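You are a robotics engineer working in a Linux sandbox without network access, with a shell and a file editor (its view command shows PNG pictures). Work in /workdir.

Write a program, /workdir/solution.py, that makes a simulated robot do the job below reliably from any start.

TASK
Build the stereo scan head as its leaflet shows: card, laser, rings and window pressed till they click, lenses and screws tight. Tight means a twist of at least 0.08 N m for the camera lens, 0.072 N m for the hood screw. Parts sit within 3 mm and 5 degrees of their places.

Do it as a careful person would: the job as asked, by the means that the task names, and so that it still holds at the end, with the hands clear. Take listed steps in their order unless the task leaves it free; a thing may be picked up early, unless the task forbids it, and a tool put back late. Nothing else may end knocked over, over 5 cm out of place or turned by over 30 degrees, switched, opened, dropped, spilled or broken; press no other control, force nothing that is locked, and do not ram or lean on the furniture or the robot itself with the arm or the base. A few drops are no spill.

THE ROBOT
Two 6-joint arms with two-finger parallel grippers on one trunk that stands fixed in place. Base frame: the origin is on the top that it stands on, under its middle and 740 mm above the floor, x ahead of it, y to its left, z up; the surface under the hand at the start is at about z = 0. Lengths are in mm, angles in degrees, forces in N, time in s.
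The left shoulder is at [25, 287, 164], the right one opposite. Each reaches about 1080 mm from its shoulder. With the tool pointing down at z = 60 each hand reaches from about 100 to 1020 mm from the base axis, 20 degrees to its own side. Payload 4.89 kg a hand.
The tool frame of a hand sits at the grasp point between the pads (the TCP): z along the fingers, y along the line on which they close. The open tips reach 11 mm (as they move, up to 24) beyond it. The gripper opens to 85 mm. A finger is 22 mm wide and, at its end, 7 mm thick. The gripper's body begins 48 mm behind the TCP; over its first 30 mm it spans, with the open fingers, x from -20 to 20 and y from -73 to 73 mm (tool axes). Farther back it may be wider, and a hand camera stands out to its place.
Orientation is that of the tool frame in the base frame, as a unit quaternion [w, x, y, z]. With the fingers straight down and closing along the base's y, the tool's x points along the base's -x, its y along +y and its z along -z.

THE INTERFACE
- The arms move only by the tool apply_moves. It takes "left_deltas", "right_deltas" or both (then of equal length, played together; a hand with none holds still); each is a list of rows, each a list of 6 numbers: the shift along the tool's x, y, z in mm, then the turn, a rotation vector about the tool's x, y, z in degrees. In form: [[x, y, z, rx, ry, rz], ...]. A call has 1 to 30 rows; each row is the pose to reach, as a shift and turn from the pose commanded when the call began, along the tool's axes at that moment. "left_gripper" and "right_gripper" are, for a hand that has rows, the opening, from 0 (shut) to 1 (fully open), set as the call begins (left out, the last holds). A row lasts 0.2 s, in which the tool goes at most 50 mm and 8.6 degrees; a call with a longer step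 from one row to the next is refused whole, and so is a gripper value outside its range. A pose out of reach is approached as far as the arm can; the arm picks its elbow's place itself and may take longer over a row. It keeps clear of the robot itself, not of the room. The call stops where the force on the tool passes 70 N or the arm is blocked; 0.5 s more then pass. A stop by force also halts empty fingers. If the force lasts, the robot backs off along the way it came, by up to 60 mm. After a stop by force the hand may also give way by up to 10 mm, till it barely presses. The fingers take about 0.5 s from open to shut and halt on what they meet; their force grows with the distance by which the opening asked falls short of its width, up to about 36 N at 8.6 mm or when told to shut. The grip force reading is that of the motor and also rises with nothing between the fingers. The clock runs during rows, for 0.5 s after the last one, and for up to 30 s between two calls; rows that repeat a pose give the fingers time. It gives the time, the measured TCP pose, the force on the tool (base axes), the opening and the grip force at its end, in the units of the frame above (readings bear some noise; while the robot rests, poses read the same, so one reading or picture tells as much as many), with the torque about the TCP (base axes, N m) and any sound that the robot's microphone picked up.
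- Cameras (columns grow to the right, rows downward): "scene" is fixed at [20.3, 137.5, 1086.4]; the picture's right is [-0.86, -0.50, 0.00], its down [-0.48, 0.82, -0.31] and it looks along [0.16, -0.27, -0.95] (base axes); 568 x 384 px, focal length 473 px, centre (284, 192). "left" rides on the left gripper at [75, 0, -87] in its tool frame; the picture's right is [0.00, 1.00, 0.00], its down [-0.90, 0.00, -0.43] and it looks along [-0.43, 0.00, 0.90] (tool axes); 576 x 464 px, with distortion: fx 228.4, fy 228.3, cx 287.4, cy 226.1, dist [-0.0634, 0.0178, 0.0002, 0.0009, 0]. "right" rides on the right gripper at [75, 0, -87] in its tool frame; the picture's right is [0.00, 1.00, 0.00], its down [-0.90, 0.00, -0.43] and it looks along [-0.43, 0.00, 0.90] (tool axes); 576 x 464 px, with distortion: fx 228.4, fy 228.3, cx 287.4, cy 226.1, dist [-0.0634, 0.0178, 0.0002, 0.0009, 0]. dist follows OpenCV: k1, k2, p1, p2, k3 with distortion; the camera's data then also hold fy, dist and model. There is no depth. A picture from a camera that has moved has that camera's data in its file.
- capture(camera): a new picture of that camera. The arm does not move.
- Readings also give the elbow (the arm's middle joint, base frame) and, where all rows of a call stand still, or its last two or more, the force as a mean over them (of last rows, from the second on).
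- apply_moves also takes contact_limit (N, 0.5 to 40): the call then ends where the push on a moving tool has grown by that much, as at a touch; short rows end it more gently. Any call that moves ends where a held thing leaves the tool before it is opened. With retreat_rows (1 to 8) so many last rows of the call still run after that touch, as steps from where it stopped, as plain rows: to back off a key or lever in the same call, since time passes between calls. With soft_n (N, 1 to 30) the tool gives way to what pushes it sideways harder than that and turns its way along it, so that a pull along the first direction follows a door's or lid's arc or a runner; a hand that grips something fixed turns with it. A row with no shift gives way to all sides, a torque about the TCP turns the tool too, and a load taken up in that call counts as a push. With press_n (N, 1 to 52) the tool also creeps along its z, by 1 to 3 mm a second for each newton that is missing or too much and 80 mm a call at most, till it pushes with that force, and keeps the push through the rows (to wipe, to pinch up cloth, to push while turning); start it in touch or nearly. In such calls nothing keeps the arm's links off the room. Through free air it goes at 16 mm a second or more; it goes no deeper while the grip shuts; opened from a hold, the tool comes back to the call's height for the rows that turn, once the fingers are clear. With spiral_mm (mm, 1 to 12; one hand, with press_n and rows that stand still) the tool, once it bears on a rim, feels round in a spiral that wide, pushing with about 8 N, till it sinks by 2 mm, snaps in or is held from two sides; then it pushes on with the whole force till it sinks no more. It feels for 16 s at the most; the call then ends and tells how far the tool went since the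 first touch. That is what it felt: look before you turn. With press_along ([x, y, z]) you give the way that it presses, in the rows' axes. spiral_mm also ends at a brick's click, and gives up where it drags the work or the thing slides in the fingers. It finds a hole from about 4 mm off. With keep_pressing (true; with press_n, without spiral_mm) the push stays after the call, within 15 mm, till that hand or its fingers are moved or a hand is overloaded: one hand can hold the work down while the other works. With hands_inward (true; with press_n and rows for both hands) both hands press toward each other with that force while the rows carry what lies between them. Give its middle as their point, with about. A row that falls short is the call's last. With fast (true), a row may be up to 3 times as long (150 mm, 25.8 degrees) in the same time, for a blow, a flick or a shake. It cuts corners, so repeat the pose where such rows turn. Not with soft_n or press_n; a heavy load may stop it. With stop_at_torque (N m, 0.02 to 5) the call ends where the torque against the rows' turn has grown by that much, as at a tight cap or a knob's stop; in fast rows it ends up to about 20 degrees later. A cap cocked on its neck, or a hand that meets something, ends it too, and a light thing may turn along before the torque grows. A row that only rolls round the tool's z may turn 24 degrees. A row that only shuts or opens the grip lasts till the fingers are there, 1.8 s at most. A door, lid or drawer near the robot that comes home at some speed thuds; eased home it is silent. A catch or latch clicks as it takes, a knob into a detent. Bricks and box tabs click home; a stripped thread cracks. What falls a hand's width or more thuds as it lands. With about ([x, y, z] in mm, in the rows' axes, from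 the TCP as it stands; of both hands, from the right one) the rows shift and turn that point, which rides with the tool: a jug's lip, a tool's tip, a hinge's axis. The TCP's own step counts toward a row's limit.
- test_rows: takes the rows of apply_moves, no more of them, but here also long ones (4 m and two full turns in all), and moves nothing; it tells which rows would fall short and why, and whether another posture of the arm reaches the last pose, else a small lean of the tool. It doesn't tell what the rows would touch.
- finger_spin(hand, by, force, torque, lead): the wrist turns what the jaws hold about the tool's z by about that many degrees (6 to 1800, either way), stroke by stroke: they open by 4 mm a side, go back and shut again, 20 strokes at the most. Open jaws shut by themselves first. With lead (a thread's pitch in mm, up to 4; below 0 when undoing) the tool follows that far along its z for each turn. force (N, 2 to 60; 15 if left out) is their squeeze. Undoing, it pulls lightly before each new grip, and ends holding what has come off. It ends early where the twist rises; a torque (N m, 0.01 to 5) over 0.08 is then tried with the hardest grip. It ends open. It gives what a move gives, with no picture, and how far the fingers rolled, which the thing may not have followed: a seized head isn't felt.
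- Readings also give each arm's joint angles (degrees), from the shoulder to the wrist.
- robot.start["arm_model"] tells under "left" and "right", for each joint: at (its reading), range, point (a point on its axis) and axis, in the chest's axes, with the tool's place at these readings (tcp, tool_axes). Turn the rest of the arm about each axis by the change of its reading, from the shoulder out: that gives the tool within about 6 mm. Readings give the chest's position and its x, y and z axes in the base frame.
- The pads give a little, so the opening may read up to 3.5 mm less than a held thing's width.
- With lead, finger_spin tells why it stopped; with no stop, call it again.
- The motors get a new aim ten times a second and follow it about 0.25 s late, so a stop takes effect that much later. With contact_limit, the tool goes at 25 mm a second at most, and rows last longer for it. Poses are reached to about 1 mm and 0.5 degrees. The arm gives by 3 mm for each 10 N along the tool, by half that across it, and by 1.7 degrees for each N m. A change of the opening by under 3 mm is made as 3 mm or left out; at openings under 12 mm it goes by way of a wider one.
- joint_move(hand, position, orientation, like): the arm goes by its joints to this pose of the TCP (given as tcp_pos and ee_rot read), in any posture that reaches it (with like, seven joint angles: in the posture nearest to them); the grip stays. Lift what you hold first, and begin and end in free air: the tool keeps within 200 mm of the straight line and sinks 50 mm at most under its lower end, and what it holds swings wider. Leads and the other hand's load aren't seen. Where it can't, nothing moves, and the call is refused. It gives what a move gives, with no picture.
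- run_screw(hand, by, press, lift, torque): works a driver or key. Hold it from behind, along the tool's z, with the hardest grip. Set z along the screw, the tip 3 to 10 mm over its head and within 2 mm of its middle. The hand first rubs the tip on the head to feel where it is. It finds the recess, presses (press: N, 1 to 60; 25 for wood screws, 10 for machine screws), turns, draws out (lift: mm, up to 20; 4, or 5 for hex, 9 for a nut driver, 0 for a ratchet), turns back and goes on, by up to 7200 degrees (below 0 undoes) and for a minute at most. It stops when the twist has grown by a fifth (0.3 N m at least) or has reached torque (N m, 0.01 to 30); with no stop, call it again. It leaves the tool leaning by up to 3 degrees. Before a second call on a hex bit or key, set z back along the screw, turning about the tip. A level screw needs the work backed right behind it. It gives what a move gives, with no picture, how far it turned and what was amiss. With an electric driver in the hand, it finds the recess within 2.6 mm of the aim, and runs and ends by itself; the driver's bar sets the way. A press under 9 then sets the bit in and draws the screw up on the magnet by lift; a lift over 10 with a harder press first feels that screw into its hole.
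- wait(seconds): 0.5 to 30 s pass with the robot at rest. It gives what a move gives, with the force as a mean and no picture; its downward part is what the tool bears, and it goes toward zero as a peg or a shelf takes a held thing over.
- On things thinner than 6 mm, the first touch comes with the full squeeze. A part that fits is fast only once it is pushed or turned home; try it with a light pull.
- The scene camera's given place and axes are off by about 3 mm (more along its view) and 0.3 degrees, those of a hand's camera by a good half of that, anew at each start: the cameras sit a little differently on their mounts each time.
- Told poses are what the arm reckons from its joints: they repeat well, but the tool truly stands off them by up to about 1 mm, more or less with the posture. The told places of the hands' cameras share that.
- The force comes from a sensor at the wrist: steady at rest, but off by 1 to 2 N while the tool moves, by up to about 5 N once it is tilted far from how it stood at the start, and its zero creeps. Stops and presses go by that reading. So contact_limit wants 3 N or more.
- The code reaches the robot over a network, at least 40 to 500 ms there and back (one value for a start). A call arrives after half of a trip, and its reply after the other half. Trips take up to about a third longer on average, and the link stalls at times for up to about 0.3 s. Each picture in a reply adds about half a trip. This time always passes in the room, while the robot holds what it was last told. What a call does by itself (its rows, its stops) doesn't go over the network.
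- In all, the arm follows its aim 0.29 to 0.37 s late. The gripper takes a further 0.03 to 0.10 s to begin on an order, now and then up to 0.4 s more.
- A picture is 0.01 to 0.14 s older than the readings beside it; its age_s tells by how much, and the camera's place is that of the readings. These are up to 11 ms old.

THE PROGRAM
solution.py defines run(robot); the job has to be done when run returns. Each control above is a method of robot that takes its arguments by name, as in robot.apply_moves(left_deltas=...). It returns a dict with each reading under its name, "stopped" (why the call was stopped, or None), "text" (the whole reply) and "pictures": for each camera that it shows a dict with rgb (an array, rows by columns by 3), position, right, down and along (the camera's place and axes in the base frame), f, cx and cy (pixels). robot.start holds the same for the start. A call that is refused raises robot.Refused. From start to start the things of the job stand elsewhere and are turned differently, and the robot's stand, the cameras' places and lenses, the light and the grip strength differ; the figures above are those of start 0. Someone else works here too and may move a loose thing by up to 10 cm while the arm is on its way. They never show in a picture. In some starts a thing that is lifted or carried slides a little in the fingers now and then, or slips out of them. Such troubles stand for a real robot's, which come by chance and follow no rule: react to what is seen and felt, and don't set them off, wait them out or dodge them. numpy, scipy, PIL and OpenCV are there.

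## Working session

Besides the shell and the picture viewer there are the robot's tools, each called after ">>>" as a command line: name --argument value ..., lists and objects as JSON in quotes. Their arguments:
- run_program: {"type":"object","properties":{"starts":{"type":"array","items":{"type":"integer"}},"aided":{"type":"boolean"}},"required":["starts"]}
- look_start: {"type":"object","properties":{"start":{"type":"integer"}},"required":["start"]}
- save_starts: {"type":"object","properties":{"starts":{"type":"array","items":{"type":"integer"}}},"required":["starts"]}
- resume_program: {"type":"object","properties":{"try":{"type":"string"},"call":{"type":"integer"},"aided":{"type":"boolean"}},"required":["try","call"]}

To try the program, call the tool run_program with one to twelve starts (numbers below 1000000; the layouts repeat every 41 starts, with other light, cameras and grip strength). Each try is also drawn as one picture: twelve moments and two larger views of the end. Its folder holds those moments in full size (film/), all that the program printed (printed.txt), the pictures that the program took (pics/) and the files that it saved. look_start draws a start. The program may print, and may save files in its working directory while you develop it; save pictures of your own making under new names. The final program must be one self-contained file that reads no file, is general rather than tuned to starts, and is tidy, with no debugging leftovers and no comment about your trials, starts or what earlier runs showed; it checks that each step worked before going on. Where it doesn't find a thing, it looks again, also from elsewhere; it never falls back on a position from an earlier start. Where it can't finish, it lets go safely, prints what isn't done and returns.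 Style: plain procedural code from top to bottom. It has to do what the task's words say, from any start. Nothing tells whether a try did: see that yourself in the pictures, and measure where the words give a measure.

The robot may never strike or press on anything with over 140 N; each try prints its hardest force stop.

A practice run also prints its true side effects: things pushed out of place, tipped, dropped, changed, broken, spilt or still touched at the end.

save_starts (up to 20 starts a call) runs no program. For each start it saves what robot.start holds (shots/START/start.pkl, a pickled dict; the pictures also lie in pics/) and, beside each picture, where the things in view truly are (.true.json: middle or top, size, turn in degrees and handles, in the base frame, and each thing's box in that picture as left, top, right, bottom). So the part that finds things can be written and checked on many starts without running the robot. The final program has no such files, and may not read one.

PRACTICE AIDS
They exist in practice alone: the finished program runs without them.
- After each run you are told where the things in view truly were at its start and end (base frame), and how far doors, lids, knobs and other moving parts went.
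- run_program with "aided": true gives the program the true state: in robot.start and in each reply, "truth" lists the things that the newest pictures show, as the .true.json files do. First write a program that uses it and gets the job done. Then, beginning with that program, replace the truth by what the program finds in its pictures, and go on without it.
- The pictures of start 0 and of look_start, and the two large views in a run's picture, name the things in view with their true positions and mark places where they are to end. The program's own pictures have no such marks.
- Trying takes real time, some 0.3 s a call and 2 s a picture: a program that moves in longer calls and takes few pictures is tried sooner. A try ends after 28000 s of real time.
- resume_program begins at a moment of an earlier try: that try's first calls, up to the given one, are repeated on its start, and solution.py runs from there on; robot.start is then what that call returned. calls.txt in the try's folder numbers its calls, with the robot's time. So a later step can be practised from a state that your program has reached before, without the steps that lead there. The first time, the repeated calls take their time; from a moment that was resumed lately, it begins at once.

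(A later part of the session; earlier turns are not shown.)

```bash
cd /workdir; cat src/c_vision.py src/d_motion.py
```

```text
# ---------------------------------------------------------------- pictures and model fitting

DARKER, STEELY, REDDER = (-0.33, -0.34, -0.33), (-1.3, -0.34, 0.65), (1.0, -1.0, 0.0)
TINTS = {"dark": DARKER, "grey": STEELY, "steel": STEELY, "shade": DARKER, "hole": DARKER,
         "metal": np.negative(DARKER), "open": np.negative(DARKER), "red": REDDER, "copper": REDDER,
         "blue": (-1.0, 0.0, 1.0), "green": (-0.6, 1.0, -0.4), "yellow": (0.5, 0.5, -1.0)}
mount = {hand: np.eye(4) for hand in HANDS}


def develop(picture, hand, tool, opening):
    """A hand camera's picture, scaled so that the bright bench is neutral and about 1."""
    rgb = picture["rgb"].astype(np.float32)
    upper = rgb[:250:4, ::4].reshape(-1, 3)
    level = upper.sum(1)
    white = np.median(upper[level >= np.percentile(level, 60)], axis=0)
    axes = np.array([picture["right"], picture["down"], picture["along"]], float).T
    return {"hand": hand, "tool": tool, "opening": opening, "rgb": cv2.GaussianBlur(rgb / white, (0, 0), 0.6),
            "told": frame(picture["position"], Rotation.from_matrix(axes).as_matrix()),
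            "focal": np.array([picture["f"], picture.get("fy", picture["f"])]),
            "centre": np.array([picture["cx"], picture["cy"]]), "dist": np.array(picture.get("dist", np.zeros(5)))}


def camera(shot):
    return shot["told"] @ mount[shot["hand"]]


def project(shot, points, eye=None):
    """Pixels of base-frame points; those behind the camera or far off its view land outside."""
    local = carry(inverse(camera(shot) if eye is None else eye), points)
    x, y = np.moveaxis(local[..., :2] / np.maximum(local[..., 2:], 1e-3), -1, 0)
    k1, k2, p1, p2, k3 = shot["dist"]
    square = np.minimum(x * x + y * y, 4.0)
    radial = 1 + square * (k1 + square * (k2 + square * k3))
    bent = np.stack([x * radial + 2 * p1 * x * y + p2 * (square + 2 * x * x),
                     y * radial + p1 * (square + 2 * y * y) + 2 * p2 * x * y], -1)
    return np.clip(bent * shot["focal"] + shot["centre"], -1e4, 1e4)


def sample(image, pixels):
    pixels = pixels.astype(np.float32)
    return cv2.remap(image, pixels[..., 0], pixels[..., 1], cv2.INTER_LINEAR, borderMode=cv2.BORDER_REPLICATE)


def in_view(shot, points, screens=(), border=4):
    """Which points are in the picture and not behind the gripper or one of the screens."""
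    pixels = project(shot, points)
    height, width = shot["rgb"].shape[:2]
    seen = (pixels > border).all(1) & (pixels < (width - border, height - border)).all(1)
    eye = camera(shot)[:3, 3]
    for pose, solids in [(shot["tool"], gripper_solids(shot["opening"])), *screens]:
        back = inverse(pose)
        local_eye, local = carry(back, eye), carry(back, points)
        for solid in solids:
            enter, leave = ray_span(solid, local_eye, local, -1.2)
            seen &= ~((enter < leave) & (leave > 0) & (enter < 1.0))
    return seen


def visible_edges(model, pose, shot, screens=(), spacing=2.0):
    """The model's edge points that this picture should show: points, tangents, normals, colours."""
    eye = carry(inverse(pose), camera(shot)[:3, 3])
    found = []
    for kind, solids in ((outline, model["solids"]), (rim, model.get("marks", ()))):
        for solid in solids:
            if not solid["edged"]:
                continue
            points, tangents, normals = kind(solid, eye, spacing)
            keep = np.ones(len(points), bool)
            for other in model["solids"]:
                if other is not solid and len(points):
                    enter, leave = ray_span(other, eye, points, 0.15 if kind is rim else -0.1)
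                    alike = kind is outline and other["colour"] == solid["colour"]
                    keep &= ~((enter < leave) & ((enter < 1) | alike))
            colours = np.tile(TINTS[solid["colour"]], (len(points), 1))
            found.append(np.c_[points, tangents, normals, colours][keep])
    edges = np.vstack(found)
    return edges[in_view(shot, carry(pose, edges[:, :3]), screens)] if len(edges) else edges


def match_edges(shot, pose, edges, reach):
    """For each edge point, the nearby step in its colour: pixel, direction across, strength."""
    at = project(shot, carry(pose, edges[:, :3]))
    along = unit(project(shot, carry(pose, edges[:, :3] + 0.1 * edges[:, 3:6])) - at)
    across = np.c_[-along[:, 1], along[:, 0]]
    outward = project(shot, carry(pose, edges[:, :3] + 0.1 * edges[:, 6:9])) - at
    across *= np.where((across * outward).sum(1) < 0, -1, 1)[:, None]
    steps = np.arange(-reach - 1.5, reach + 1.51, 0.5)
    line = at[:, None] + steps[:, None] * across[:, None]
    colour = sum(sample(shot["rgb"], line + side * along[:, None]) for side in (-1, 0, 1)) / 3
    level = (colour * edges[:, None, 9:12]).sum(2)
    drop, steps = level[:, :-4] - level[:, 4:], steps[2:-2]
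    peak = (drop[:, 1:-1] >= drop[:, :-2]) & (drop[:, 1:-1] >= drop[:, 2:])
    merit = np.where(peak, drop[:, 1:-1], 0) * np.exp(-0.5 * (steps[1:-1] / reach) ** 2)
    best, rows = merit.argmax(1) + 1, np.arange(len(at))
    before, top, after = drop[rows, best - 1], drop[rows, best], drop[rows, best + 1]
    offset = steps[best] + 0.25 * np.clip((after - before) / np.maximum(2 * top - before - after, 1e-6), -1, 1)
    return at + offset[:, None] * across, across, np.where(merit.max(1) > 0, top, 0), offset


def fit(model, pose, shots, slack, pivot=None, reaches=(6, 4, 2.5, 2), screens=(), calibrate=False):
    """Move pose till the model's edges lie on those in the pictures.

    slack: how far it may be off, in the axes of pivot (three shifts, three turns). With
    calibrate the camera's place on its mount is refined too. Returns the pose, the share
    of edge points that were found in place, and how many were in view.
    """
    pivot = shift(*pose[:3, 3]) if pivot is None else pivot
    local, hand = inverse(pivot) @ pose, shots[0]["hand"]
    slack = np.r_[slack, 0.4, [2.0, 2.0, 2.0, 0.25, 0.25, 0.25] if calibrate else np.zeros(6)]
    free = np.flatnonzero(slack)
    change = np.r_[np.zeros(7), untwist(mount[hand])]
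    share = count = 0
    for reach in reaches:
        pose = pivot @ twist(change[:6]) @ local
        matches = []
        for shot in shots:
            edges = visible_edges(model, pose, shot, screens)
            if len(edges):
                matches.append((shot, edges[:, :3], *match_edges(shot, pose, edges, reach)))
        count = sum(len(match[1]) for match in matches)
        if count < 8:
            return pose, 0.0, count
        strength = np.concatenate([match[4] for match in matches])
        trust = np.clip(strength / 0.12 - 0.15, 0, 1)

        def misfit(values):
            moved, parts = pivot @ twist(values[:6]) @ local, []
            for shot, points, pixels, across, _, _ in matches:
                eye = shot["told"] @ twist(values[7:]) if calibrate else None
                parts.append(((project(shot, carry(moved, points), eye) - pixels) * across).sum(1))
            return np.concatenate(parts) + values[6]

        error = misfit(change)
        slopes = np.array([misfit(change + 0.01 * np.eye(13)[i]) - error for i in free]).T / 0.01
        step = np.zeros(len(free))
        for scale in (reach / 2, reach / 3, reach / 5, reach / 5):
            weight = trust / (1 + ((error + slopes @ step) / scale) ** 2) ** 2
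            normal = slopes.T @ (slopes * weight[:, None]) + np.diag(slack[free] ** -2.0)
            step = -np.linalg.solve(normal, slopes.T @ (weight * error) + change[free] / slack[free] ** 2)
        change[free] += step
        share = float(np.mean(trust * (np.abs(error + slopes @ step) < 1.0)))
        if calibrate:
            mount[hand] = twist(change[7:])
    return pivot @ twist(change[:6]) @ local, share, count


def rays(shot, pixels):
    """Directions (camera axes, z = 1) of these pixels."""
    (fx, fy), (cx, cy) = shot["focal"], shot["centre"]
    matrix = np.array([[fx, 0, cx], [0, fy, cy], [0, 0, 1]])
    flat = cv2.undistortPoints(np.float32(pixels).reshape(-1, 1, 2), matrix, shot["dist"])[:, 0]
    return np.c_[flat, np.ones(len(flat))]


def unhidden(shot):
    """The picture's pixels that the hand itself does not cover (1, else 0)."""
    if "unhidden" not in shot:
        height, width = shot["rgb"].shape[:2]
        pixels = np.mgrid[1.5:height:4, 1.5:width:4][::-1].reshape(2, -1).T
        seen = in_view(shot, carry(camera(shot), 150 * rays(shot, pixels)), border=0).reshape(height // 4, -1)
        seen = cv2.resize(cv2.erode(seen.astype(np.float32), np.ones((3, 3))), (width, height))
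        seen[340:] = 0
        shot["unhidden"] = cv2.copyMakeBorder(seen[2:-2, 2:-2], 2, 2, 2, 2, cv2.BORDER_CONSTANT)
    return shot["unhidden"]


# ---------------------------------------------------------------- what the program knows

now = {}                                    # the latest readings
aim = {}                                    # the pose last commanded for each tool
held = {hand: None for hand in HANDS}       # the thing in each hand
things = []                                 # kind, pose, state ("loose", "held", "fitted") and grasp
bench = {"fixtures": [], "clutter": None}   # obstacles that are not part of the job
chance = np.random.default_rng(0)


def take_in(reply):
    now.update(reply)
    return reply


def tool(hand):
    w, x, y, z = now[hand + "_ee_rot"]
    return frame(now[hand + "_tcp_pos"], Rotation.from_quat([x, y, z, w]).as_matrix())


def joints(hand):
    return np.delete(np.array(now[hand + "_joint angles"], float), 2)


def opening(hand):
    return float(now[hand + "_width"])


def pose_of(thing):
    for hand in HANDS:
        if held[hand] is thing:
            return tool(hand) @ thing["grasp"]
    return thing["pose"]


# ---------------------------------------------------------------- the arms
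# The left arm is the mirror image of the right one, so the formulas are those of the right.

MIRROR = {"left": np.diag([1.0, -1.0, 1.0, 1.0]), "right": np.eye(4)}
SHOULDER = np.array([60.0, -420.0, 164.0])
UPPER_ARM, FOREARM, SIDESTEP, WRIST, HAND = 425.0, 392.0, 134.0, 100.0, 242.0
JOINT_LOW = np.array([-166, -90, 8, -60, 14, -170])
JOINT_HIGH = np.array([166, 108, 160, 268, 166, 170])
PARKS = np.array([[-35, -15, 85, 70, 90, 0], [-150, 0, 50, 50, 90, 0], [-90, 0, 50, 50, 90, 0]], float)
TRUNK = [drum(100, 0, 56), block(180, 56, 56, 112, x=-18), block(44, 44, 112, 1500)]


def solve_arm(hand, pose):
    """Joint angles that put the tool at pose (elbow up), or None."""
    pose = MIRROR[hand] @ pose @ MIRROR[hand]
    across, along = pose[:3, 0], pose[:3, 2]
    wrist = pose[:3, 3] - HAND * along - SHOULDER
    radius = np.hypot(wrist[0], wrist[1])
    if radius < SIDESTEP + 20:
        return None
    pan = np.arctan2(wrist[1], wrist[0]) - np.arcsin(SIDESTEP / radius)
    out, side = np.array([np.cos(pan), np.sin(pan), 0]), np.array([-np.sin(pan), np.cos(pan), 0])
    pitch = np.arctan2(-along @ out, -along[2])
    link = np.cos(pitch) * out - np.sin(pitch) * UP
    ahead, high = (wrist - WRIST * link) @ out, (wrist - WRIST * link)[2]
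    bend = (ahead ** 2 + high ** 2 - UPPER_ARM ** 2 - FOREARM ** 2) / (2 * UPPER_ARM * FOREARM)
    if abs(bend) > 1:
        return None
    elbow = np.arccos(bend)
    lift = np.arctan2(ahead, high) - np.arctan2(FOREARM * np.sin(elbow), UPPER_ARM + FOREARM * bend)
    roll = np.arctan2(across @ np.cross(link, along), -across @ link)
    angles = np.degrees([pan, lift, elbow, lift + elbow - pitch, np.arccos(np.clip(along @ side, -1, 1)), roll])
    return angles if (angles > JOINT_LOW).all() and (angles < JOINT_HIGH).all() else None


def place_arm(hand, postures):
    """For each row of joint angles: the tool's pose, and the arm's links as balls."""
    pan, lift, elbow, nod, swing, roll = np.radians(np.atleast_2d(postures)).T[..., None]
    out = np.hstack([np.cos(pan), np.sin(pan), 0 * pan])
    side = np.cross(UP, out)
    upper = UPPER_ARM * (np.sin(lift) * out + np.cos(lift) * UP)
    lower = FOREARM * (np.sin(lift + elbow) * out + np.cos(lift + elbow) * UP)
    pitch = lift + elbow - nod
    link = np.cos(pitch) * out - np.sin(pitch) * UP
    along = np.cos(swing) * side - np.sin(swing) * (np.sin(pitch) * out + np.cos(pitch) * UP)
    across = np.sin(roll) * np.cross(link, along) - np.cos(roll) * link
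    first = SHOULDER + upper + lower
    last = first + SIDESTEP * side + WRIST * link
    poses = np.tile(np.eye(4), (len(out), 1, 1))
    poses[:, :3] = np.stack([across, np.cross(along, across), along, last + HAND * along], -1)
    balls = [(SHOULDER + 0 * out - down * UP, 72) for down in (0, 60, 120)]
    balls += [(SHOULDER + step * side, 64) for step in (70, 115, 152)]
    balls += [(SHOULDER + 138 * side + share * upper, 54) for share in np.linspace(0.14, 0.86, 7)]
    balls += [(SHOULDER + step * side + upper, 66) for step in (10, 75, 145)]
    balls += [(SHOULDER + 7 * side + upper + share * lower, 48) for share in np.linspace(0.15, 0.88, 7)]
    balls += [(first + step * side, 46) for step in (-12, 35, 85)]
    balls += [(last + step * link, 46) for step in (-115, -70, -35)]
    balls += [(last + step * along, 44) for step in (-20, 20, 60)]
    centres = np.stack([centre for centre, _ in balls], 1) @ MIRROR[hand][:3, :3]
    return MIRROR[hand] @ poses @ MIRROR[hand], centres, np.array([radius for _, radius in balls], float)


def arm_balls(hand, postures, width, load=None):
    """Centres and radii of the links, the hand and its load, and the number of link balls."""
    poses, centres, radii = place_arm(hand, postures)
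    local = gripper_balls(width)
    if load is not None:
        extra = balls_of(MODELS[load["kind"]])
        local = np.vstack([local, np.c_[carry(load["grasp"], extra[:, :3]), extra[:, 3]]])
    riding = np.einsum("nij,kj->nki", poses[:, :3, :3], local[:, :3]) + poses[:, None, :3, 3]
    return np.concatenate([centres, riding], 1), np.r_[radii, local[:, 3]], len(radii)


def gaps(centres, radii, others, other_radii):
    """Least distance between two sets of balls, for each posture."""
    square = ((centres ** 2).sum(-1)[..., None] + (others ** 2).sum(-1)[..., None, :]
              - 2 * centres @ np.swapaxes(others, -1, -2))
    return (np.sqrt(np.maximum(square, 0)) - radii[:, None] - other_radii).min((-1, -2))


def clearance(hand, postures, width=None, load="held", skip=(), partner="present"):
    """Free space (mm) round the arm in each posture, less the margin that its links need."""
    load = held[hand] if isinstance(load, str) else load
    centres, radii, links = arm_balls(hand, postures, opening(hand) if width is None else width, load)
    padded = radii + np.where(np.arange(len(radii)) < links, 6, np.clip(radii - 8, 0, 4))
    free = [(centres[:, 3:, 2] - padded[3:] + np.where(radii[3:] < 8, 25, 0)).min(1),
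            gaps(centres[:, links - 3:], radii[links - 3:], centres[:, :16], radii[:16]) - 12,
            gaps(centres[:, links:], radii[links:], centres[:, 16:links - 6], radii[16:links - 6]) - 8]
    if partner is not None:
        other = OTHER[hand]
        posture = joints(other) if isinstance(partner, str) else partner
        theirs, their_radii, _ = arm_balls(other, posture, opening(other), held[other])
        free.append(gaps(centres, padded, theirs[0], their_radii) - 12)
    obstacles = [(thing["pose"], MODELS[thing["kind"]]["solids"], 0) for thing in things
                 if thing["state"] in ("loose", "fitted") and not any(thing is s for s in skip)]
    obstacles += [(np.eye(4), TRUNK, 4), *[(pose, solids, 4) for pose, solids in bench["fixtures"]]]
    for pose, solids, margin in obstacles:
        local = carry(inverse(pose), centres[:, 3:])
        free += [(distance_to(solid, local) - padded[3:]).min(1) - margin for solid in solids]
    if bench["clutter"] is not None:
        free.append((clutter_distance(centres[:, 3:]) - padded[3:]).min(1))
    return np.min(free, axis=0)


def between(start, end, step=3.0):
    return np.linspace(start, end, int(np.abs(end - start).max() / step) + 2)


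def plan(hand, goal):
    """Postures from the present one to goal that keep clear of everything, or None."""
    start = joints(hand)
    ends = clearance(hand, np.array([start, goal]))

    def passable(a, b):
        path = between(a, b, 1.5)
        far = [np.abs(path - end).max(1) for end in (start, goal)]
        need = np.minimum(14, np.minimum(*[min(free, 14) - 1.5 + 0.7 * f for free, f in zip(ends, far)]))
        return all((clearance(hand, path[i::4]) >= need[i::4]).all() for i in (2, 0, 1, 3) if len(path) > i)

    if passable(start, goal):
        return [start, goal]
    trees = [[[start]], [[goal]]]
    poses = place_arm(hand, np.array([start, goal]))[0]
    raised = [solve_arm(hand, shift(z=rise) @ pose) for rise in (50, 110, 200) for pose in poses]
    for attempt in range(260):
        if attempt < len(raised):
            via = raised[attempt]
        else:
            via = start + chance.uniform() * (goal - start)
            via += chance.normal(size=6) * (25, 18, 25, 20, 12, 50) * chance.uniform(0.3, 1.5)
            via = np.clip(via - (0, 8, 8, 16, 0, 0), JOINT_LOW, JOINT_HIGH)
        if via is None or clearance(hand, via)[0] < 14:
            continue
        reached = []
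        for tree in trees:
            nearest = sorted(tree, key=lambda branch: np.abs(branch[-1] - via).sum())[:3]
            branch = next((branch for branch in nearest if passable(branch[-1], via)), None)
            if branch is not None:
                tree.append(branch + [via])
                reached.append(tree[-1])
        if len(reached) == 2:
            route = reached[0] + reached[1][-2::-1]
            for i in range(len(route) - 2, 0, -1):
                if passable(route[i - 1], route[i + 1]):
                    del route[i]
            return route
    return None


# ---------------------------------------------------------------- moving

PLAY = np.array([0.45, 0.45, 0.45, 0.25, 0.25, 0.25])   # how far a tool may rest from its aim


def play(robot, hand, poses, **options):
    """Run the tool through these poses, one row each. Returns the last reply."""
    while poses:
        rows = [untwist(inverse(aim[hand]) @ pose) for pose in poses[:30]]
        wide = [i for i, row in enumerate(rows) if np.linalg.norm(row[3:]) > 150]
        rows = rows[:wide[0]] if wide else rows
        reply = take_in(robot.apply_moves(**{hand + "_deltas": np.round(rows, 3).tolist()}, **options))
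        aim[hand], poses = poses[len(rows) - 1], poses[len(rows):]
        error = untwist(inverse(aim[hand]) @ tool(hand))
        aim[hand] = aim[hand] @ twist(error - np.clip(error, -PLAY, PLAY))
        if reply["stopped"] or np.linalg.norm(error[:3]) > 15:
            break
    return reply


def straight(start, end, speed):
    """Poses along the straight line from start to end, at speed (mm/s) or a little less."""
    change = untwist(inverse(start) @ end)
    count = int(max(np.linalg.norm(change[:3]) / (0.2 * speed), np.linalg.norm(change[3:]) / 8)) + 1
    return [start @ twist(change * (i + 1) / count) for i in range(count)]


def glide(robot, hand, goal, speed=120, **options):
    return play(robot, hand, straight(aim[hand], goal, speed), **options)


def arrived(hand, goal):
    error = untwist(inverse(goal) @ tool(hand))
    return np.linalg.norm(error[:3]) < 8 and np.linalg.norm(error[3:]) < 2


def follow(robot, hand, route, last):
    """Go through the postures of a route, easing in and out, and end at the pose last."""
    dense = np.vstack([between(a, b, 0.5) for a, b in zip(route, route[1:])])
    poses = place_arm(hand, dense)[0]
    turned = Rotation.from_matrix(np.swapaxes(poses[:-1, :3, :3], 1, 2) @ poses[1:, :3, :3]).magnitude()
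    effort = np.maximum.reduce([np.linalg.norm(np.diff(poses[:, :3, 3], axis=0), axis=1) / 40,
                                np.degrees(turned) / 7.2, np.abs(np.diff(dense, axis=0)).max(1) / 10])
    done = np.r_[0, np.cumsum(effort)]
    pace = np.ones(int(np.ceil(done[-1])) + 2)
    pace[[0, -1]] = 0.4
    marks = np.cumsum(pace)[:-1] / pace.sum() * done[-1]
    stops = np.array([np.interp(marks, done, column) for column in dense.T]).T
    play(robot, hand, [*place_arm(hand, stops)[0], last])


def travel(robot, hand, goal, alone=True):
    """Take the tool to the pose goal by a free way; the other arm steps aside if it must."""
    posture = solve_arm(hand, goal)
    if posture is None:
        raise Trouble(f"the {hand} hand cannot reach a pose")
    for _ in range(3):
        if alone:
            give_way(robot, OTHER[hand], [posture])
        route = plan(hand, posture)
        if route is None and alone:
            park(robot, OTHER[hand], PARKS[1])
            route = plan(hand, posture)
        if route is None:
            break
        follow(robot, hand, route, goal)
        if arrived(hand, goal):
            return
        aim[hand] = tool(hand)
        glide(robot, hand, shift(z=30) @ aim[hand])
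    raise Trouble(f"the {hand} hand finds no free way")


def park(robot, hand, posture=PARKS[0]):
    if np.abs(joints(hand) - posture).max() < 3:
        return
    route = plan(hand, posture)
    if route is None:
        raise Trouble(f"the {hand} hand finds no way aside")
    follow(robot, hand, route, place_arm(hand, posture)[0][0])


def room_left(hand, posture, postures):
    """How far this arm, in posture, stays from the other one in its postures."""
    mine, radii, _ = arm_balls(hand, posture, 85)
    theirs, their_radii, _ = arm_balls(OTHER[hand], np.array(postures), 85)
    return gaps(theirs, their_radii, mine[0], radii).min()


def give_way(robot, hand, postures):
    """Park this arm if it stands where the other one, in these postures, has to be."""
    way = np.vstack([between(joints(OTHER[hand]), postures[0], 8), postures])
    if room_left(hand, joints(hand), way) < 50:
        room = [min(room_left(hand, posture, way), 50) for posture in PARKS]
        park(robot, hand, PARKS[int(np.argmax(room))])


def set_grip(robot, hand, width):
    """Open or shut the fingers to width (mm) and wait till they are there."""
    return play(robot, hand, [aim[hand]], **{hand + "_gripper": float(np.clip(width / 85, 0, 1))})


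def snap(robot, hand):
    picture = robot.capture(camera=hand)["pictures"][hand]
    return develop(picture, hand, tool(hand), opening(hand))
```

```bash
cd /workdir; cat src/e_finding.py src/f_clutter.py; cat dev/lib.py dev/dbg.py dev/lg
```

```text
# ---------------------------------------------------------------- finding things by shape and colour

COLOURS = ("red", "copper", "yellow", "blue", "green", "dark", "hole", "grey", "steel", "metal", "light", "open")


def ramp(value, low, high):
    return np.clip((value - low) / (high - low), 0, 1)


def colours_of(shot):
    """How well each pixel fits each of COLOURS (0 to 1)."""
    if "colours" not in shot:
        red, green, blue = np.moveaxis(shot["rgb"], -1, 0)
        light, top = (red + green + blue) / 3, np.maximum(np.maximum(red, green), blue) + 0.08
        warm, sallow, cool = (red - green) / top, (green - blue) / top, (blue - red) / top
        hues = [ramp(warm, 0.25, 0.4) * ramp(sallow, 0.18, 0.08), ramp(warm, 0.14, 0.24) * ramp(sallow, 0.06, 0.15),
                ramp(sallow, 0.2, 0.35) * ramp(warm, 0.32, 0.2) * ramp(cool, -0.15, -0.3), ramp(cool, 0.33, 0.48),
                ramp(warm, -0.12, -0.27) * ramp(sallow, 0.02, 0.13)]
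        plain = 1 - np.maximum.reduce(hues)
        around = cv2.blur(cv2.morphologyEx(shot["rgb"], cv2.MORPH_CLOSE, np.ones((19, 19))), (9, 9))
        dip = 1 - shot["rgb"] / np.maximum(around, 0.3)
        steel = ramp(dip[..., 0] + 3 * (dip[..., 0] - dip[..., 2]), 0.1, 0.45) * ramp(light, 0.15, 0.3)
        tones = [ramp(light, 0.45, 0.3) * plain, ramp(light, 0.65, 0.4),
                 ramp(light, 0.1, 0.2) * ramp(light, 0.9, 0.78) * ramp(cool, -0.01, 0.06) * plain,
                 steel * plain, ramp(light, 0.25, 0.45) * plain, ramp(light, 0.55, 0.72) * plain,
                 ramp(light, 0.25, 0.45) * np.maximum(ramp(cool, 0.08, 0.03), ramp(light, 0.8, 0.9)) * (1 - hues[1])]
        shot["colours"] = np.stack(hues + tones)
    return shot["colours"]


def swatches(model):
    """Points on and round a thing that tell it in a picture: place, normal, colour and group.

    The groups below zero form a halo just outside the body, where the bench should show.
    """
    if "swatches" not in model:
        solids = model["solids"]
        low = np.min([solid["middle"] - solid["half"] for solid in solids], 0) - 6
        high = np.max([solid["middle"] + solid["half"] for solid in solids], 0) + 6
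        cloud = np.random.default_rng(0).uniform(low, high, (60000, 3))

        def depth(points):
            return np.min([distance_to(solid, points) for solid in solids], 0)

        cloud = cloud[np.abs(depth(cloud) - 3) < 3]
        normals = unit(np.stack([depth(cloud + 0.01 * axis) - depth(cloud) for axis in np.eye(3)], 1))
        skin = cloud - depth(cloud)[:, None] * normals
        group = np.argmin([distance_to(solid, cloud) for solid in solids], 0)
        names = np.array([str(solid["colour"]) for solid in solids], "U8")[group]
        names[(np.abs(normals[:, 2]) > 0.01) & (np.abs(normals[:, 2]) < 0.99)] = "None"
        for index, mark in enumerate(model.get("marks", ())):
            inside = distance_to(dict(mark, half=mark["half"] + (0, 0, 99)), skin)
            level = (normals[:, 2] > 0.9) & (np.abs(skin[:, 2] - mark["middle"][2] - mark["half"][2]) < 0.5)
            names[level & (inside < 1)] = "None"
            well = level & (inside < -0.4 * mark["half"][0])
            names[well], group[well] = mark["colour"], len(solids) + index
        rows = []
        for index in np.unique(group):
            mine = np.flatnonzero((group == index) & np.isin(names, COLOURS))[:60 if index < len(solids) else 12]
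            rows.append(np.c_[skin[mine] - 0.8 * normals[mine], normals[mine],
                              [COLOURS.index(name) for name in names[mine]], [index] * len(mine)])
        if model["body"]:
            sides = np.c_[normals, -normals].argmax(1)
            for side in range(6):
                mine = np.flatnonzero(sides == side)[:24]
                rows.append(np.c_[skin[mine] + 3.5 * normals[mine], normals[mine],
                                  [COLOURS.index(model["body"])] * len(mine), [-1 - side] * len(mine)])
        model["swatches"] = np.vstack(rows)
    return model["swatches"]


def likeness(model, poses, shots):
    """How well the pictures show the thing in each of these poses (0 to 1)."""
    marks, poses = swatches(model), np.asarray(poses)
    colour, group = marks[:, 6].astype(int), marks[:, 7].astype(int)
    members, halo = (group[:, None] == np.unique(group)).astype(float), group < 0
    points = marks[:, :3] @ np.swapaxes(poses[:, :3, :3], 1, 2) + poses[:, None, :3, 3]
    normals = marks[:, 3:6] @ np.swapaxes(poses[:, :3, :3], 1, 2)
    found, seen = 0.0, 0.0
    for shot in shots:
        facing = (unit(camera(shot)[:3, 3] - points) * normals).sum(-1)
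        pixels = project(shot, points)
        weight = np.where(halo, ramp(np.abs(facing), 0.45, 0.25), ramp(facing, 0.15, 0.6))
        weight *= sample(unhidden(shot), pixels)
        fits = np.empty(weight.shape)
        for index in np.unique(colour):
            fits[:, colour == index] = sample(colours_of(shot)[index], pixels[:, colour == index])
        if halo.any():
            fits[:, halo] = (1 - fits[:, halo]) * (0.5 + 0.5 * sample(colours_of(shot)[-1], pixels[:, halo]))
        found += (weight * fits) @ members
        seen += weight @ members
    say = np.minimum(seen / (3 * len(shots)), 1)
    badness = (say * (0.1 + 0.9 * found / (seen + 1e-6)) ** -2).sum(1) / (say.sum(1) + 1e-6)
    return ramp(say.sum(1), 0.5, 2) / np.sqrt(badness + 1e-6)


def best_shots(shots, point, count=4):
    """The pictures that show this point nearest and most from above."""
    merit = [float(sample(unhidden(shot), project(shot, np.array([[point]])))[0, 0])
             / np.linalg.norm((camera(shot)[:3, 3] - point) * (1.5, 1.5, 1)) for shot in shots]
    hand = shots[int(np.argmax(merit))]["hand"]
    ranked = [i for i in np.argsort(merit)[::-1] if merit[i] > 0.62 * max(merit) > 0]
    return [shots[i] for i in ranked if shots[i]["hand"] == hand][:count]


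def blobs(shots, colour, height, radius, zone):
    """Middles of the blobs of that colour and size in the zone (x0, x1, y0, y1), the clearest first."""
    step = 1.0 if radius < 8 else 2.0
    grid = np.mgrid[zone[0]:zone[1]:step, zone[2]:zone[3]:step, height:height + 0.5][..., 0].transpose(1, 2, 0)
    found, seen = 0.0, 1e-4
    for shot in shots:
        pixels = project(shot, grid)
        weight = sample(unhidden(shot), pixels) * unit(camera(shot)[:3, 3] - grid)[..., 2] ** 6
        found, seen = found + weight * sample(colours_of(shot)[COLOURS.index(colour)], pixels), seen + weight
    plan_view = np.float32(found / seen)
    inner, outer = (cv2.GaussianBlur(plan_view, (0, 0), share * radius / step) for share in (0.7, 1.5))
    peaks = (inner - outer == cv2.dilate(inner - outer, np.ones((int(2 * radius / step) + 1,) * 2))) & (inner - outer > 0.04)
    return grid[peaks][np.argsort((outer - inner)[peaks])]


def climb(model, rest, guesses, shots, steps):
    """The best place (x, y, yaw) for a thing at rest, from the best guess on by ever finer steps."""
    def poses(places):
        cosine, sine = np.cos(np.radians(places[:, 2])), np.sin(np.radians(places[:, 2]))
        ground = np.tile(np.eye(4), (len(places), 1, 1))
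        ground[:, 0, 0], ground[:, 0, 1], ground[:, 1, 0], ground[:, 1, 1] = cosine, -sine, sine, cosine
        ground[:, :2, 3] = places[:, :2]
        return ground @ rest

    swing = np.degrees(1 / max(np.abs(swatches(model)[:, :3] - (0, 0, 20)).max(), 10))
    places = np.array(guesses, float)
    for step in steps:
        best = places[likeness(model, poses(places), shots).argmax()]
        places = best + step * np.array(list(itertools.product((0, -1, 1, -2, 2), repeat=3))) * (1, 1, swing)
    scores = likeness(model, poses(places), shots)
    return poses(places)[scores.argmax()], scores.max()


def sightings(kind, shots, zone, rests=None):
    """Poses in which the pictures seem to show a thing of this kind, with their likeness, the best first."""
    model, found = MODELS[kind], []
    colour, height, radius, *span = model["key"]
    spots = blobs(shots, colour, height, radius, zone)[:25]
    if span:
        seeds = [((a + b) / 2, [heading(a - b)]) for a, b in itertools.permutations(spots, 2)
                 if abs(np.linalg.norm(a - b) - span[0]) < 12]
    else:
        seeds = [(spot, range(0, 360, 20)) for spot in spots]
    spread = np.linspace(-1, 1, 3) * max(radius / 3, 4)
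    for spot, yaws in seeds:
        views = best_shots(shots, spot, 6 if span else 3)
        if views:
            guesses = list(itertools.product(spot[0] + spread, spot[1] + spread, yaws))
            for rest in rests or model["rests"]:
                pose, score = climb(model, rest, guesses, views, (2.0, 0.7))
                found.append({"kind": kind, "pose": pose, "rest": rest, "score": score})
    return sorted(found, key=lambda sighting: -sighting["score"])


# ---------------------------------------------------------------- everything else on the bench

CELL, CORNER, CELLS = 6.0, np.array([-150.0, -960.0, 0.0]), (180, 320, 70)


def depth_points(first, second):
    """Points on textured surfaces above the bench, from two pictures taken side by side."""
    baseline = camera(second)[:3, 3] - camera(first)[:3, 3]
    if baseline @ camera(first)[:3, 0] < 0:
        return depth_points(second, first)
    right = unit(baseline)
    down = unit(np.cross(camera(first)[:3, 2], right))
    rows, columns = np.mgrid[-235:125, -390:310]
    ways = np.stack([columns / 228, rows / 228, np.ones(rows.shape)], -1) @ [right, down, np.cross(right, down)]
    views, usable = [], []
    for shot in (first, second):
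        pixels = project(shot, camera(shot)[:3, 3] + 100 * ways)
        views.append(np.uint8(np.clip(200 * sample(shot["rgb"], pixels), 0, 255)))
        usable.append(cv2.erode(sample(unhidden(shot), pixels), np.ones((7, 7))) > 0.5)
    matcher = cv2.StereoSGBM_create(0, 80, 5, 500, 2400, 1, 31, 12, 60, 1)
    disparity = matcher.compute(*views) / 16
    partner = np.take_along_axis(usable[1], np.clip(columns + 390 - disparity.astype(int), 0, 699), 1)
    texture = np.abs(cv2.Sobel(views[0], cv2.CV_32F, 1, 0)).max(2) > 40
    good = usable[0] & partner & texture & (disparity > 14)
    points = camera(first)[:3, 3] + ways[good] * (228 * np.linalg.norm(baseline) / disparity[good, None])
    points = points[points[:, 2] > 13]
    for centres, radii in first["arms"]:
        for centre, radius in zip(centres, radii):
            points = points[np.linalg.norm(points - centre, axis=1) > radius + 25]
    return points


def map_clutter(points):
    """Turn the points that belong to no known thing into a field of distances."""
    known = [(thing["pose"], solid) for thing in things for solid in MODELS[thing["kind"]]["solids"]]
    for pose, solid in known + [(np.eye(4), solid) for solid in TRUNK]:
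        points = points[distance_to(solid, carry(inverse(pose), points)) > 14]
    counts = np.histogramdd((points - CORNER) / CELL, [np.arange(size + 1) for size in CELLS])[0]
    firm = (counts > 0) & (ndimage.uniform_filter(counts, 3) * 27 > 24)
    filled = np.logical_or.accumulate(firm[..., ::-1], 2)[..., ::-1]
    bench["clutter"] = ndimage.distance_transform_edt(~filled, CELL) - CELL / 2


def clutter_distance(points):
    cells = np.moveaxis((points - CORNER) / CELL - 0.5, -1, 0)
    return ndimage.map_coordinates(bench["clutter"], cells, order=1, mode="constant", cval=200)
import glob,pickle,json,sys,os,time
for _f in sorted(glob.glob('/workdir/src/*.py')): exec(compile(open(_f).read(),_f,'exec'))
np.set_printoptions(precision=2, suppress=True, linewidth=170)
def grid(ims,n,path='/workdir/v/a.png'):
    h=max(i.shape[0] for i in ims); w=max(i.shape[1] for i in ims)
    ims=[cv2.copyMakeBorder(i,0,h-i.shape[0],0,w-i.shape[1],cv2.BORDER_CONSTANT) for i in ims]
    while len(ims)%n: ims.append(np.zeros_like(ims[0]))
    cv2.imwrite(path,np.vstack([np.hstack(ims[i:i+n]) for i in range(0,len(ims),n)])[...,::-1])
def u8(shot): return np.clip(shot['rgb']*225,0,255).astype(np.uint8)
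def overlay(shot,items,s=3,half=None,at=None,screens=()):
    pts=[]
    for model,pose in items:
        e=visible_edges(model,pose,shot,screens)
        if len(e): pts.append(project(shot,carry(pose,e[:,:3])))
    im=u8(shot); H,W=im.shape[:2]
    al=np.vstack(pts) if pts else np.array([[W/2,H/2]])
    if at is not None: al=project(shot,np.atleast_2d(at))
    if half is None: lo=np.maximum(al.min(0)-12,0).astype(int); hi=np.minimum(al.max(0)+12,(W,H)).astype(int)
    else:
        c=np.clip((al.min(0)+al.max(0))/2,half,np.array((W,H))-half); lo=(c-half).astype(int); hi=lo+2*np.array(half)
    im=cv2.resize(im[lo[1]:hi[1],lo[0]:hi[0]],None,fx=s,fy=s,interpolation=cv2.INTER_CUBIC)
    for k,P in enumerate(pts):
        for p in P: cv2.circle(im,tuple((((p-lo+0.5)*s-0.5)*16).astype(int)),16,[(255,0,255),(0,255,0),(0,255,255)][k%3],-1,cv2.LINE_AA,4)
    return im
def rect(shot,T,xr,yr,s,tick=10):
    xs=np.arange(xr[0],xr[1],1/s); ys=np.arange(yr[1],yr[0],-1/s)
    X=np.stack(np.broadcast_arrays(xs[None,:],ys[:,None],0.),-1)
    uv=project(shot,carry(T,X)).astype(np.float32)
    im=cv2.remap(u8(shot),uv[...,0],uv[...,1],cv2.INTER_CUBIC)
    if tick:
        for x in range(-600,600,tick):
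            for y in range(-600,600,tick):
                if xr[0]<=x<xr[1] and yr[0]<y<=yr[1]: cv2.circle(im,(int((x-xr[0])*s),int((yr[1]-y)*s)),3 if (x%50==0 and y%50==0) else 1,(255,0,255),-1)
    return im
def oldshots(run):
    return [dict(develop(s['pic'],s['hand'],frame(*s['pose']),85),tag=s['tag']) for s in pickle.load(open(f'/workdir/runs/{run}/shots.pkl','rb'))]
def lsh(run,n=None):
    run=f'/workdir/runs/{run}' if os.path.isdir(f'/workdir/runs/{run}') else sorted(glob.glob(f'/workdir/runs/{run}*'))[-1]
    out=[]
    for f in sorted(glob.glob(run+'/sh/*.pkl')):
        if n is not None and int(f[-8:-4]) not in n: continue
        s=pickle.load(open(f,'rb')); s['rgb']=s['rgb'].astype(np.float32); out.append(s)
    return out
"""development wrapper: logging robot, truth helpers"""
exec(open('/workdir/dev/lib.py').read())
NAMES={'scan head chassis':'chassis','copper heat sink':'sink','camera module':'module','scan head hood':'hood','circuit card':'card','laser module':'laser','camera lens':'lens','lamp ring':'ring','laser window':'window','cross screwdriver':'driver','hood screw':'screw','card and screw holder':'holder'}
STD=('clock','left_tcp','right_tcp','left_ee','right_ee','left_ft','right_ft','left_wrist','right_wrist','left_width','right_width','left_finger','right_finger','left_joint','right_joint','left_elbow','right_elbow','chest','left joints allow','right joints allow')
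LOG=open('log.txt','a',buffering=1)
def log(*a): print(*a,file=LOG)
SHOTS=[]; TRUTH={}
class Spy:
    def __init__(s,r): s.r=r; s.start=r.start; s.Refused=r.Refused; s.n=0
    def __getattr__(s,name):
        f=getattr(s.r,name)
        def call(**k):
            s.n+=1; r=f(**k)
            if 'truth' in r: TRUTH['last']=r['truth']
            if name in('capture','test_rows'): return r
            hs=[h for h in HANDS if h+'_deltas' in k or k.get('hand')==h] or HANDS
            extra=' | '.join(l for l in r['text'].split('\n') if not l.startswith(STD) and not l.startswith('truth'))
            opts={a:(len(b) if a.endswith('deltas') else b) for a,b in k.items()}
            log(f"#{s.n} {r['clock']} {name} {opts}",*[f"{h[0]}:{r[h+'_tcp_pos']} F{r[h+'_ft_force']} w{r[h+'_width']}" for h in hs],extra,'STOP:'+str(r['stopped']) if r['stopped'] else '')
            return r
        return call
_snap=snap
def snap(robot,hand):
    s=_snap(robot,hand); s['n']=robot.n; s['tools']={h:tool(h) for h in HANDS}; s['openings']={h:opening(h) for h in HANDS}
    s['by']=sys._getframe(1).f_code.co_name; s['truth']=TRUTH.get('last'); s['mount']={h:mount[h].copy() for h in HANDS}
    os.makedirs('sh',exist_ok=True); pickle.dump(dict(s,rgb=s['rgb'].astype(np.float16)),open(f"sh/{robot.n:04d}.pkl",'wb'))
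    log(f"#{robot.n} snap {hand} by {s['by']}")
    return s
def fmt(T): return f"{T[:3,3]} z{T[:3,2].round(3).tolist()} yaw {heading(T[:3,0]):.1f}"
def truth_of(start):
    seen={}
    for c in ['scene','left','right']:
        for t in json.load(open(f'/workdir/shots/{start}/pics/000_{c}.true.json'))['things']: seen[(t['name'],tuple(t['centre']))]=t
    return list(seen.values())
def wedge(x,y,yaw):
    T=shift(x,y,0)@turn(z=yaw+90)
    return (T@shift(-96.5,0,0)@turn(y=27),[block(20,420,0,297,x=10)])
def save_state(robot,tag):
    pickle.dump(dict(n=robot.n,things=things,held={h:next((i for i,t in enumerate(things) if t is held[h]),None) for h in HANDS},mount=mount,aim=aim,bench=bench),open(f'state_{tag}.pkl','wb')); log('STATE',tag,'call',robot.n)
def load_state(robot,path):
    d=pickle.load(open(path,'rb')); things[:]=d['things']; mount.update(d['mount']); aim.update(d['aim']); bench.update(d['bench']); robot.n=d['n']
    for h in HANDS: held[h]=None if d['held'][h] is None else things[d['held'][h]]
#!/bin/bash
d=$(ls -d /workdir/runs/$1* | tail -1)
sed 's/left_mean force[^|]*| right_mean force: \[[^]]*\]//; s/apply_moves //; s/_deltas//; s/: the force on the tool changed by as much as was asked; the commanded.*/ TOUCH/; s/STOP:stopped in row.*//' $d/log.txt | cut -c1-${2:-240}
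```

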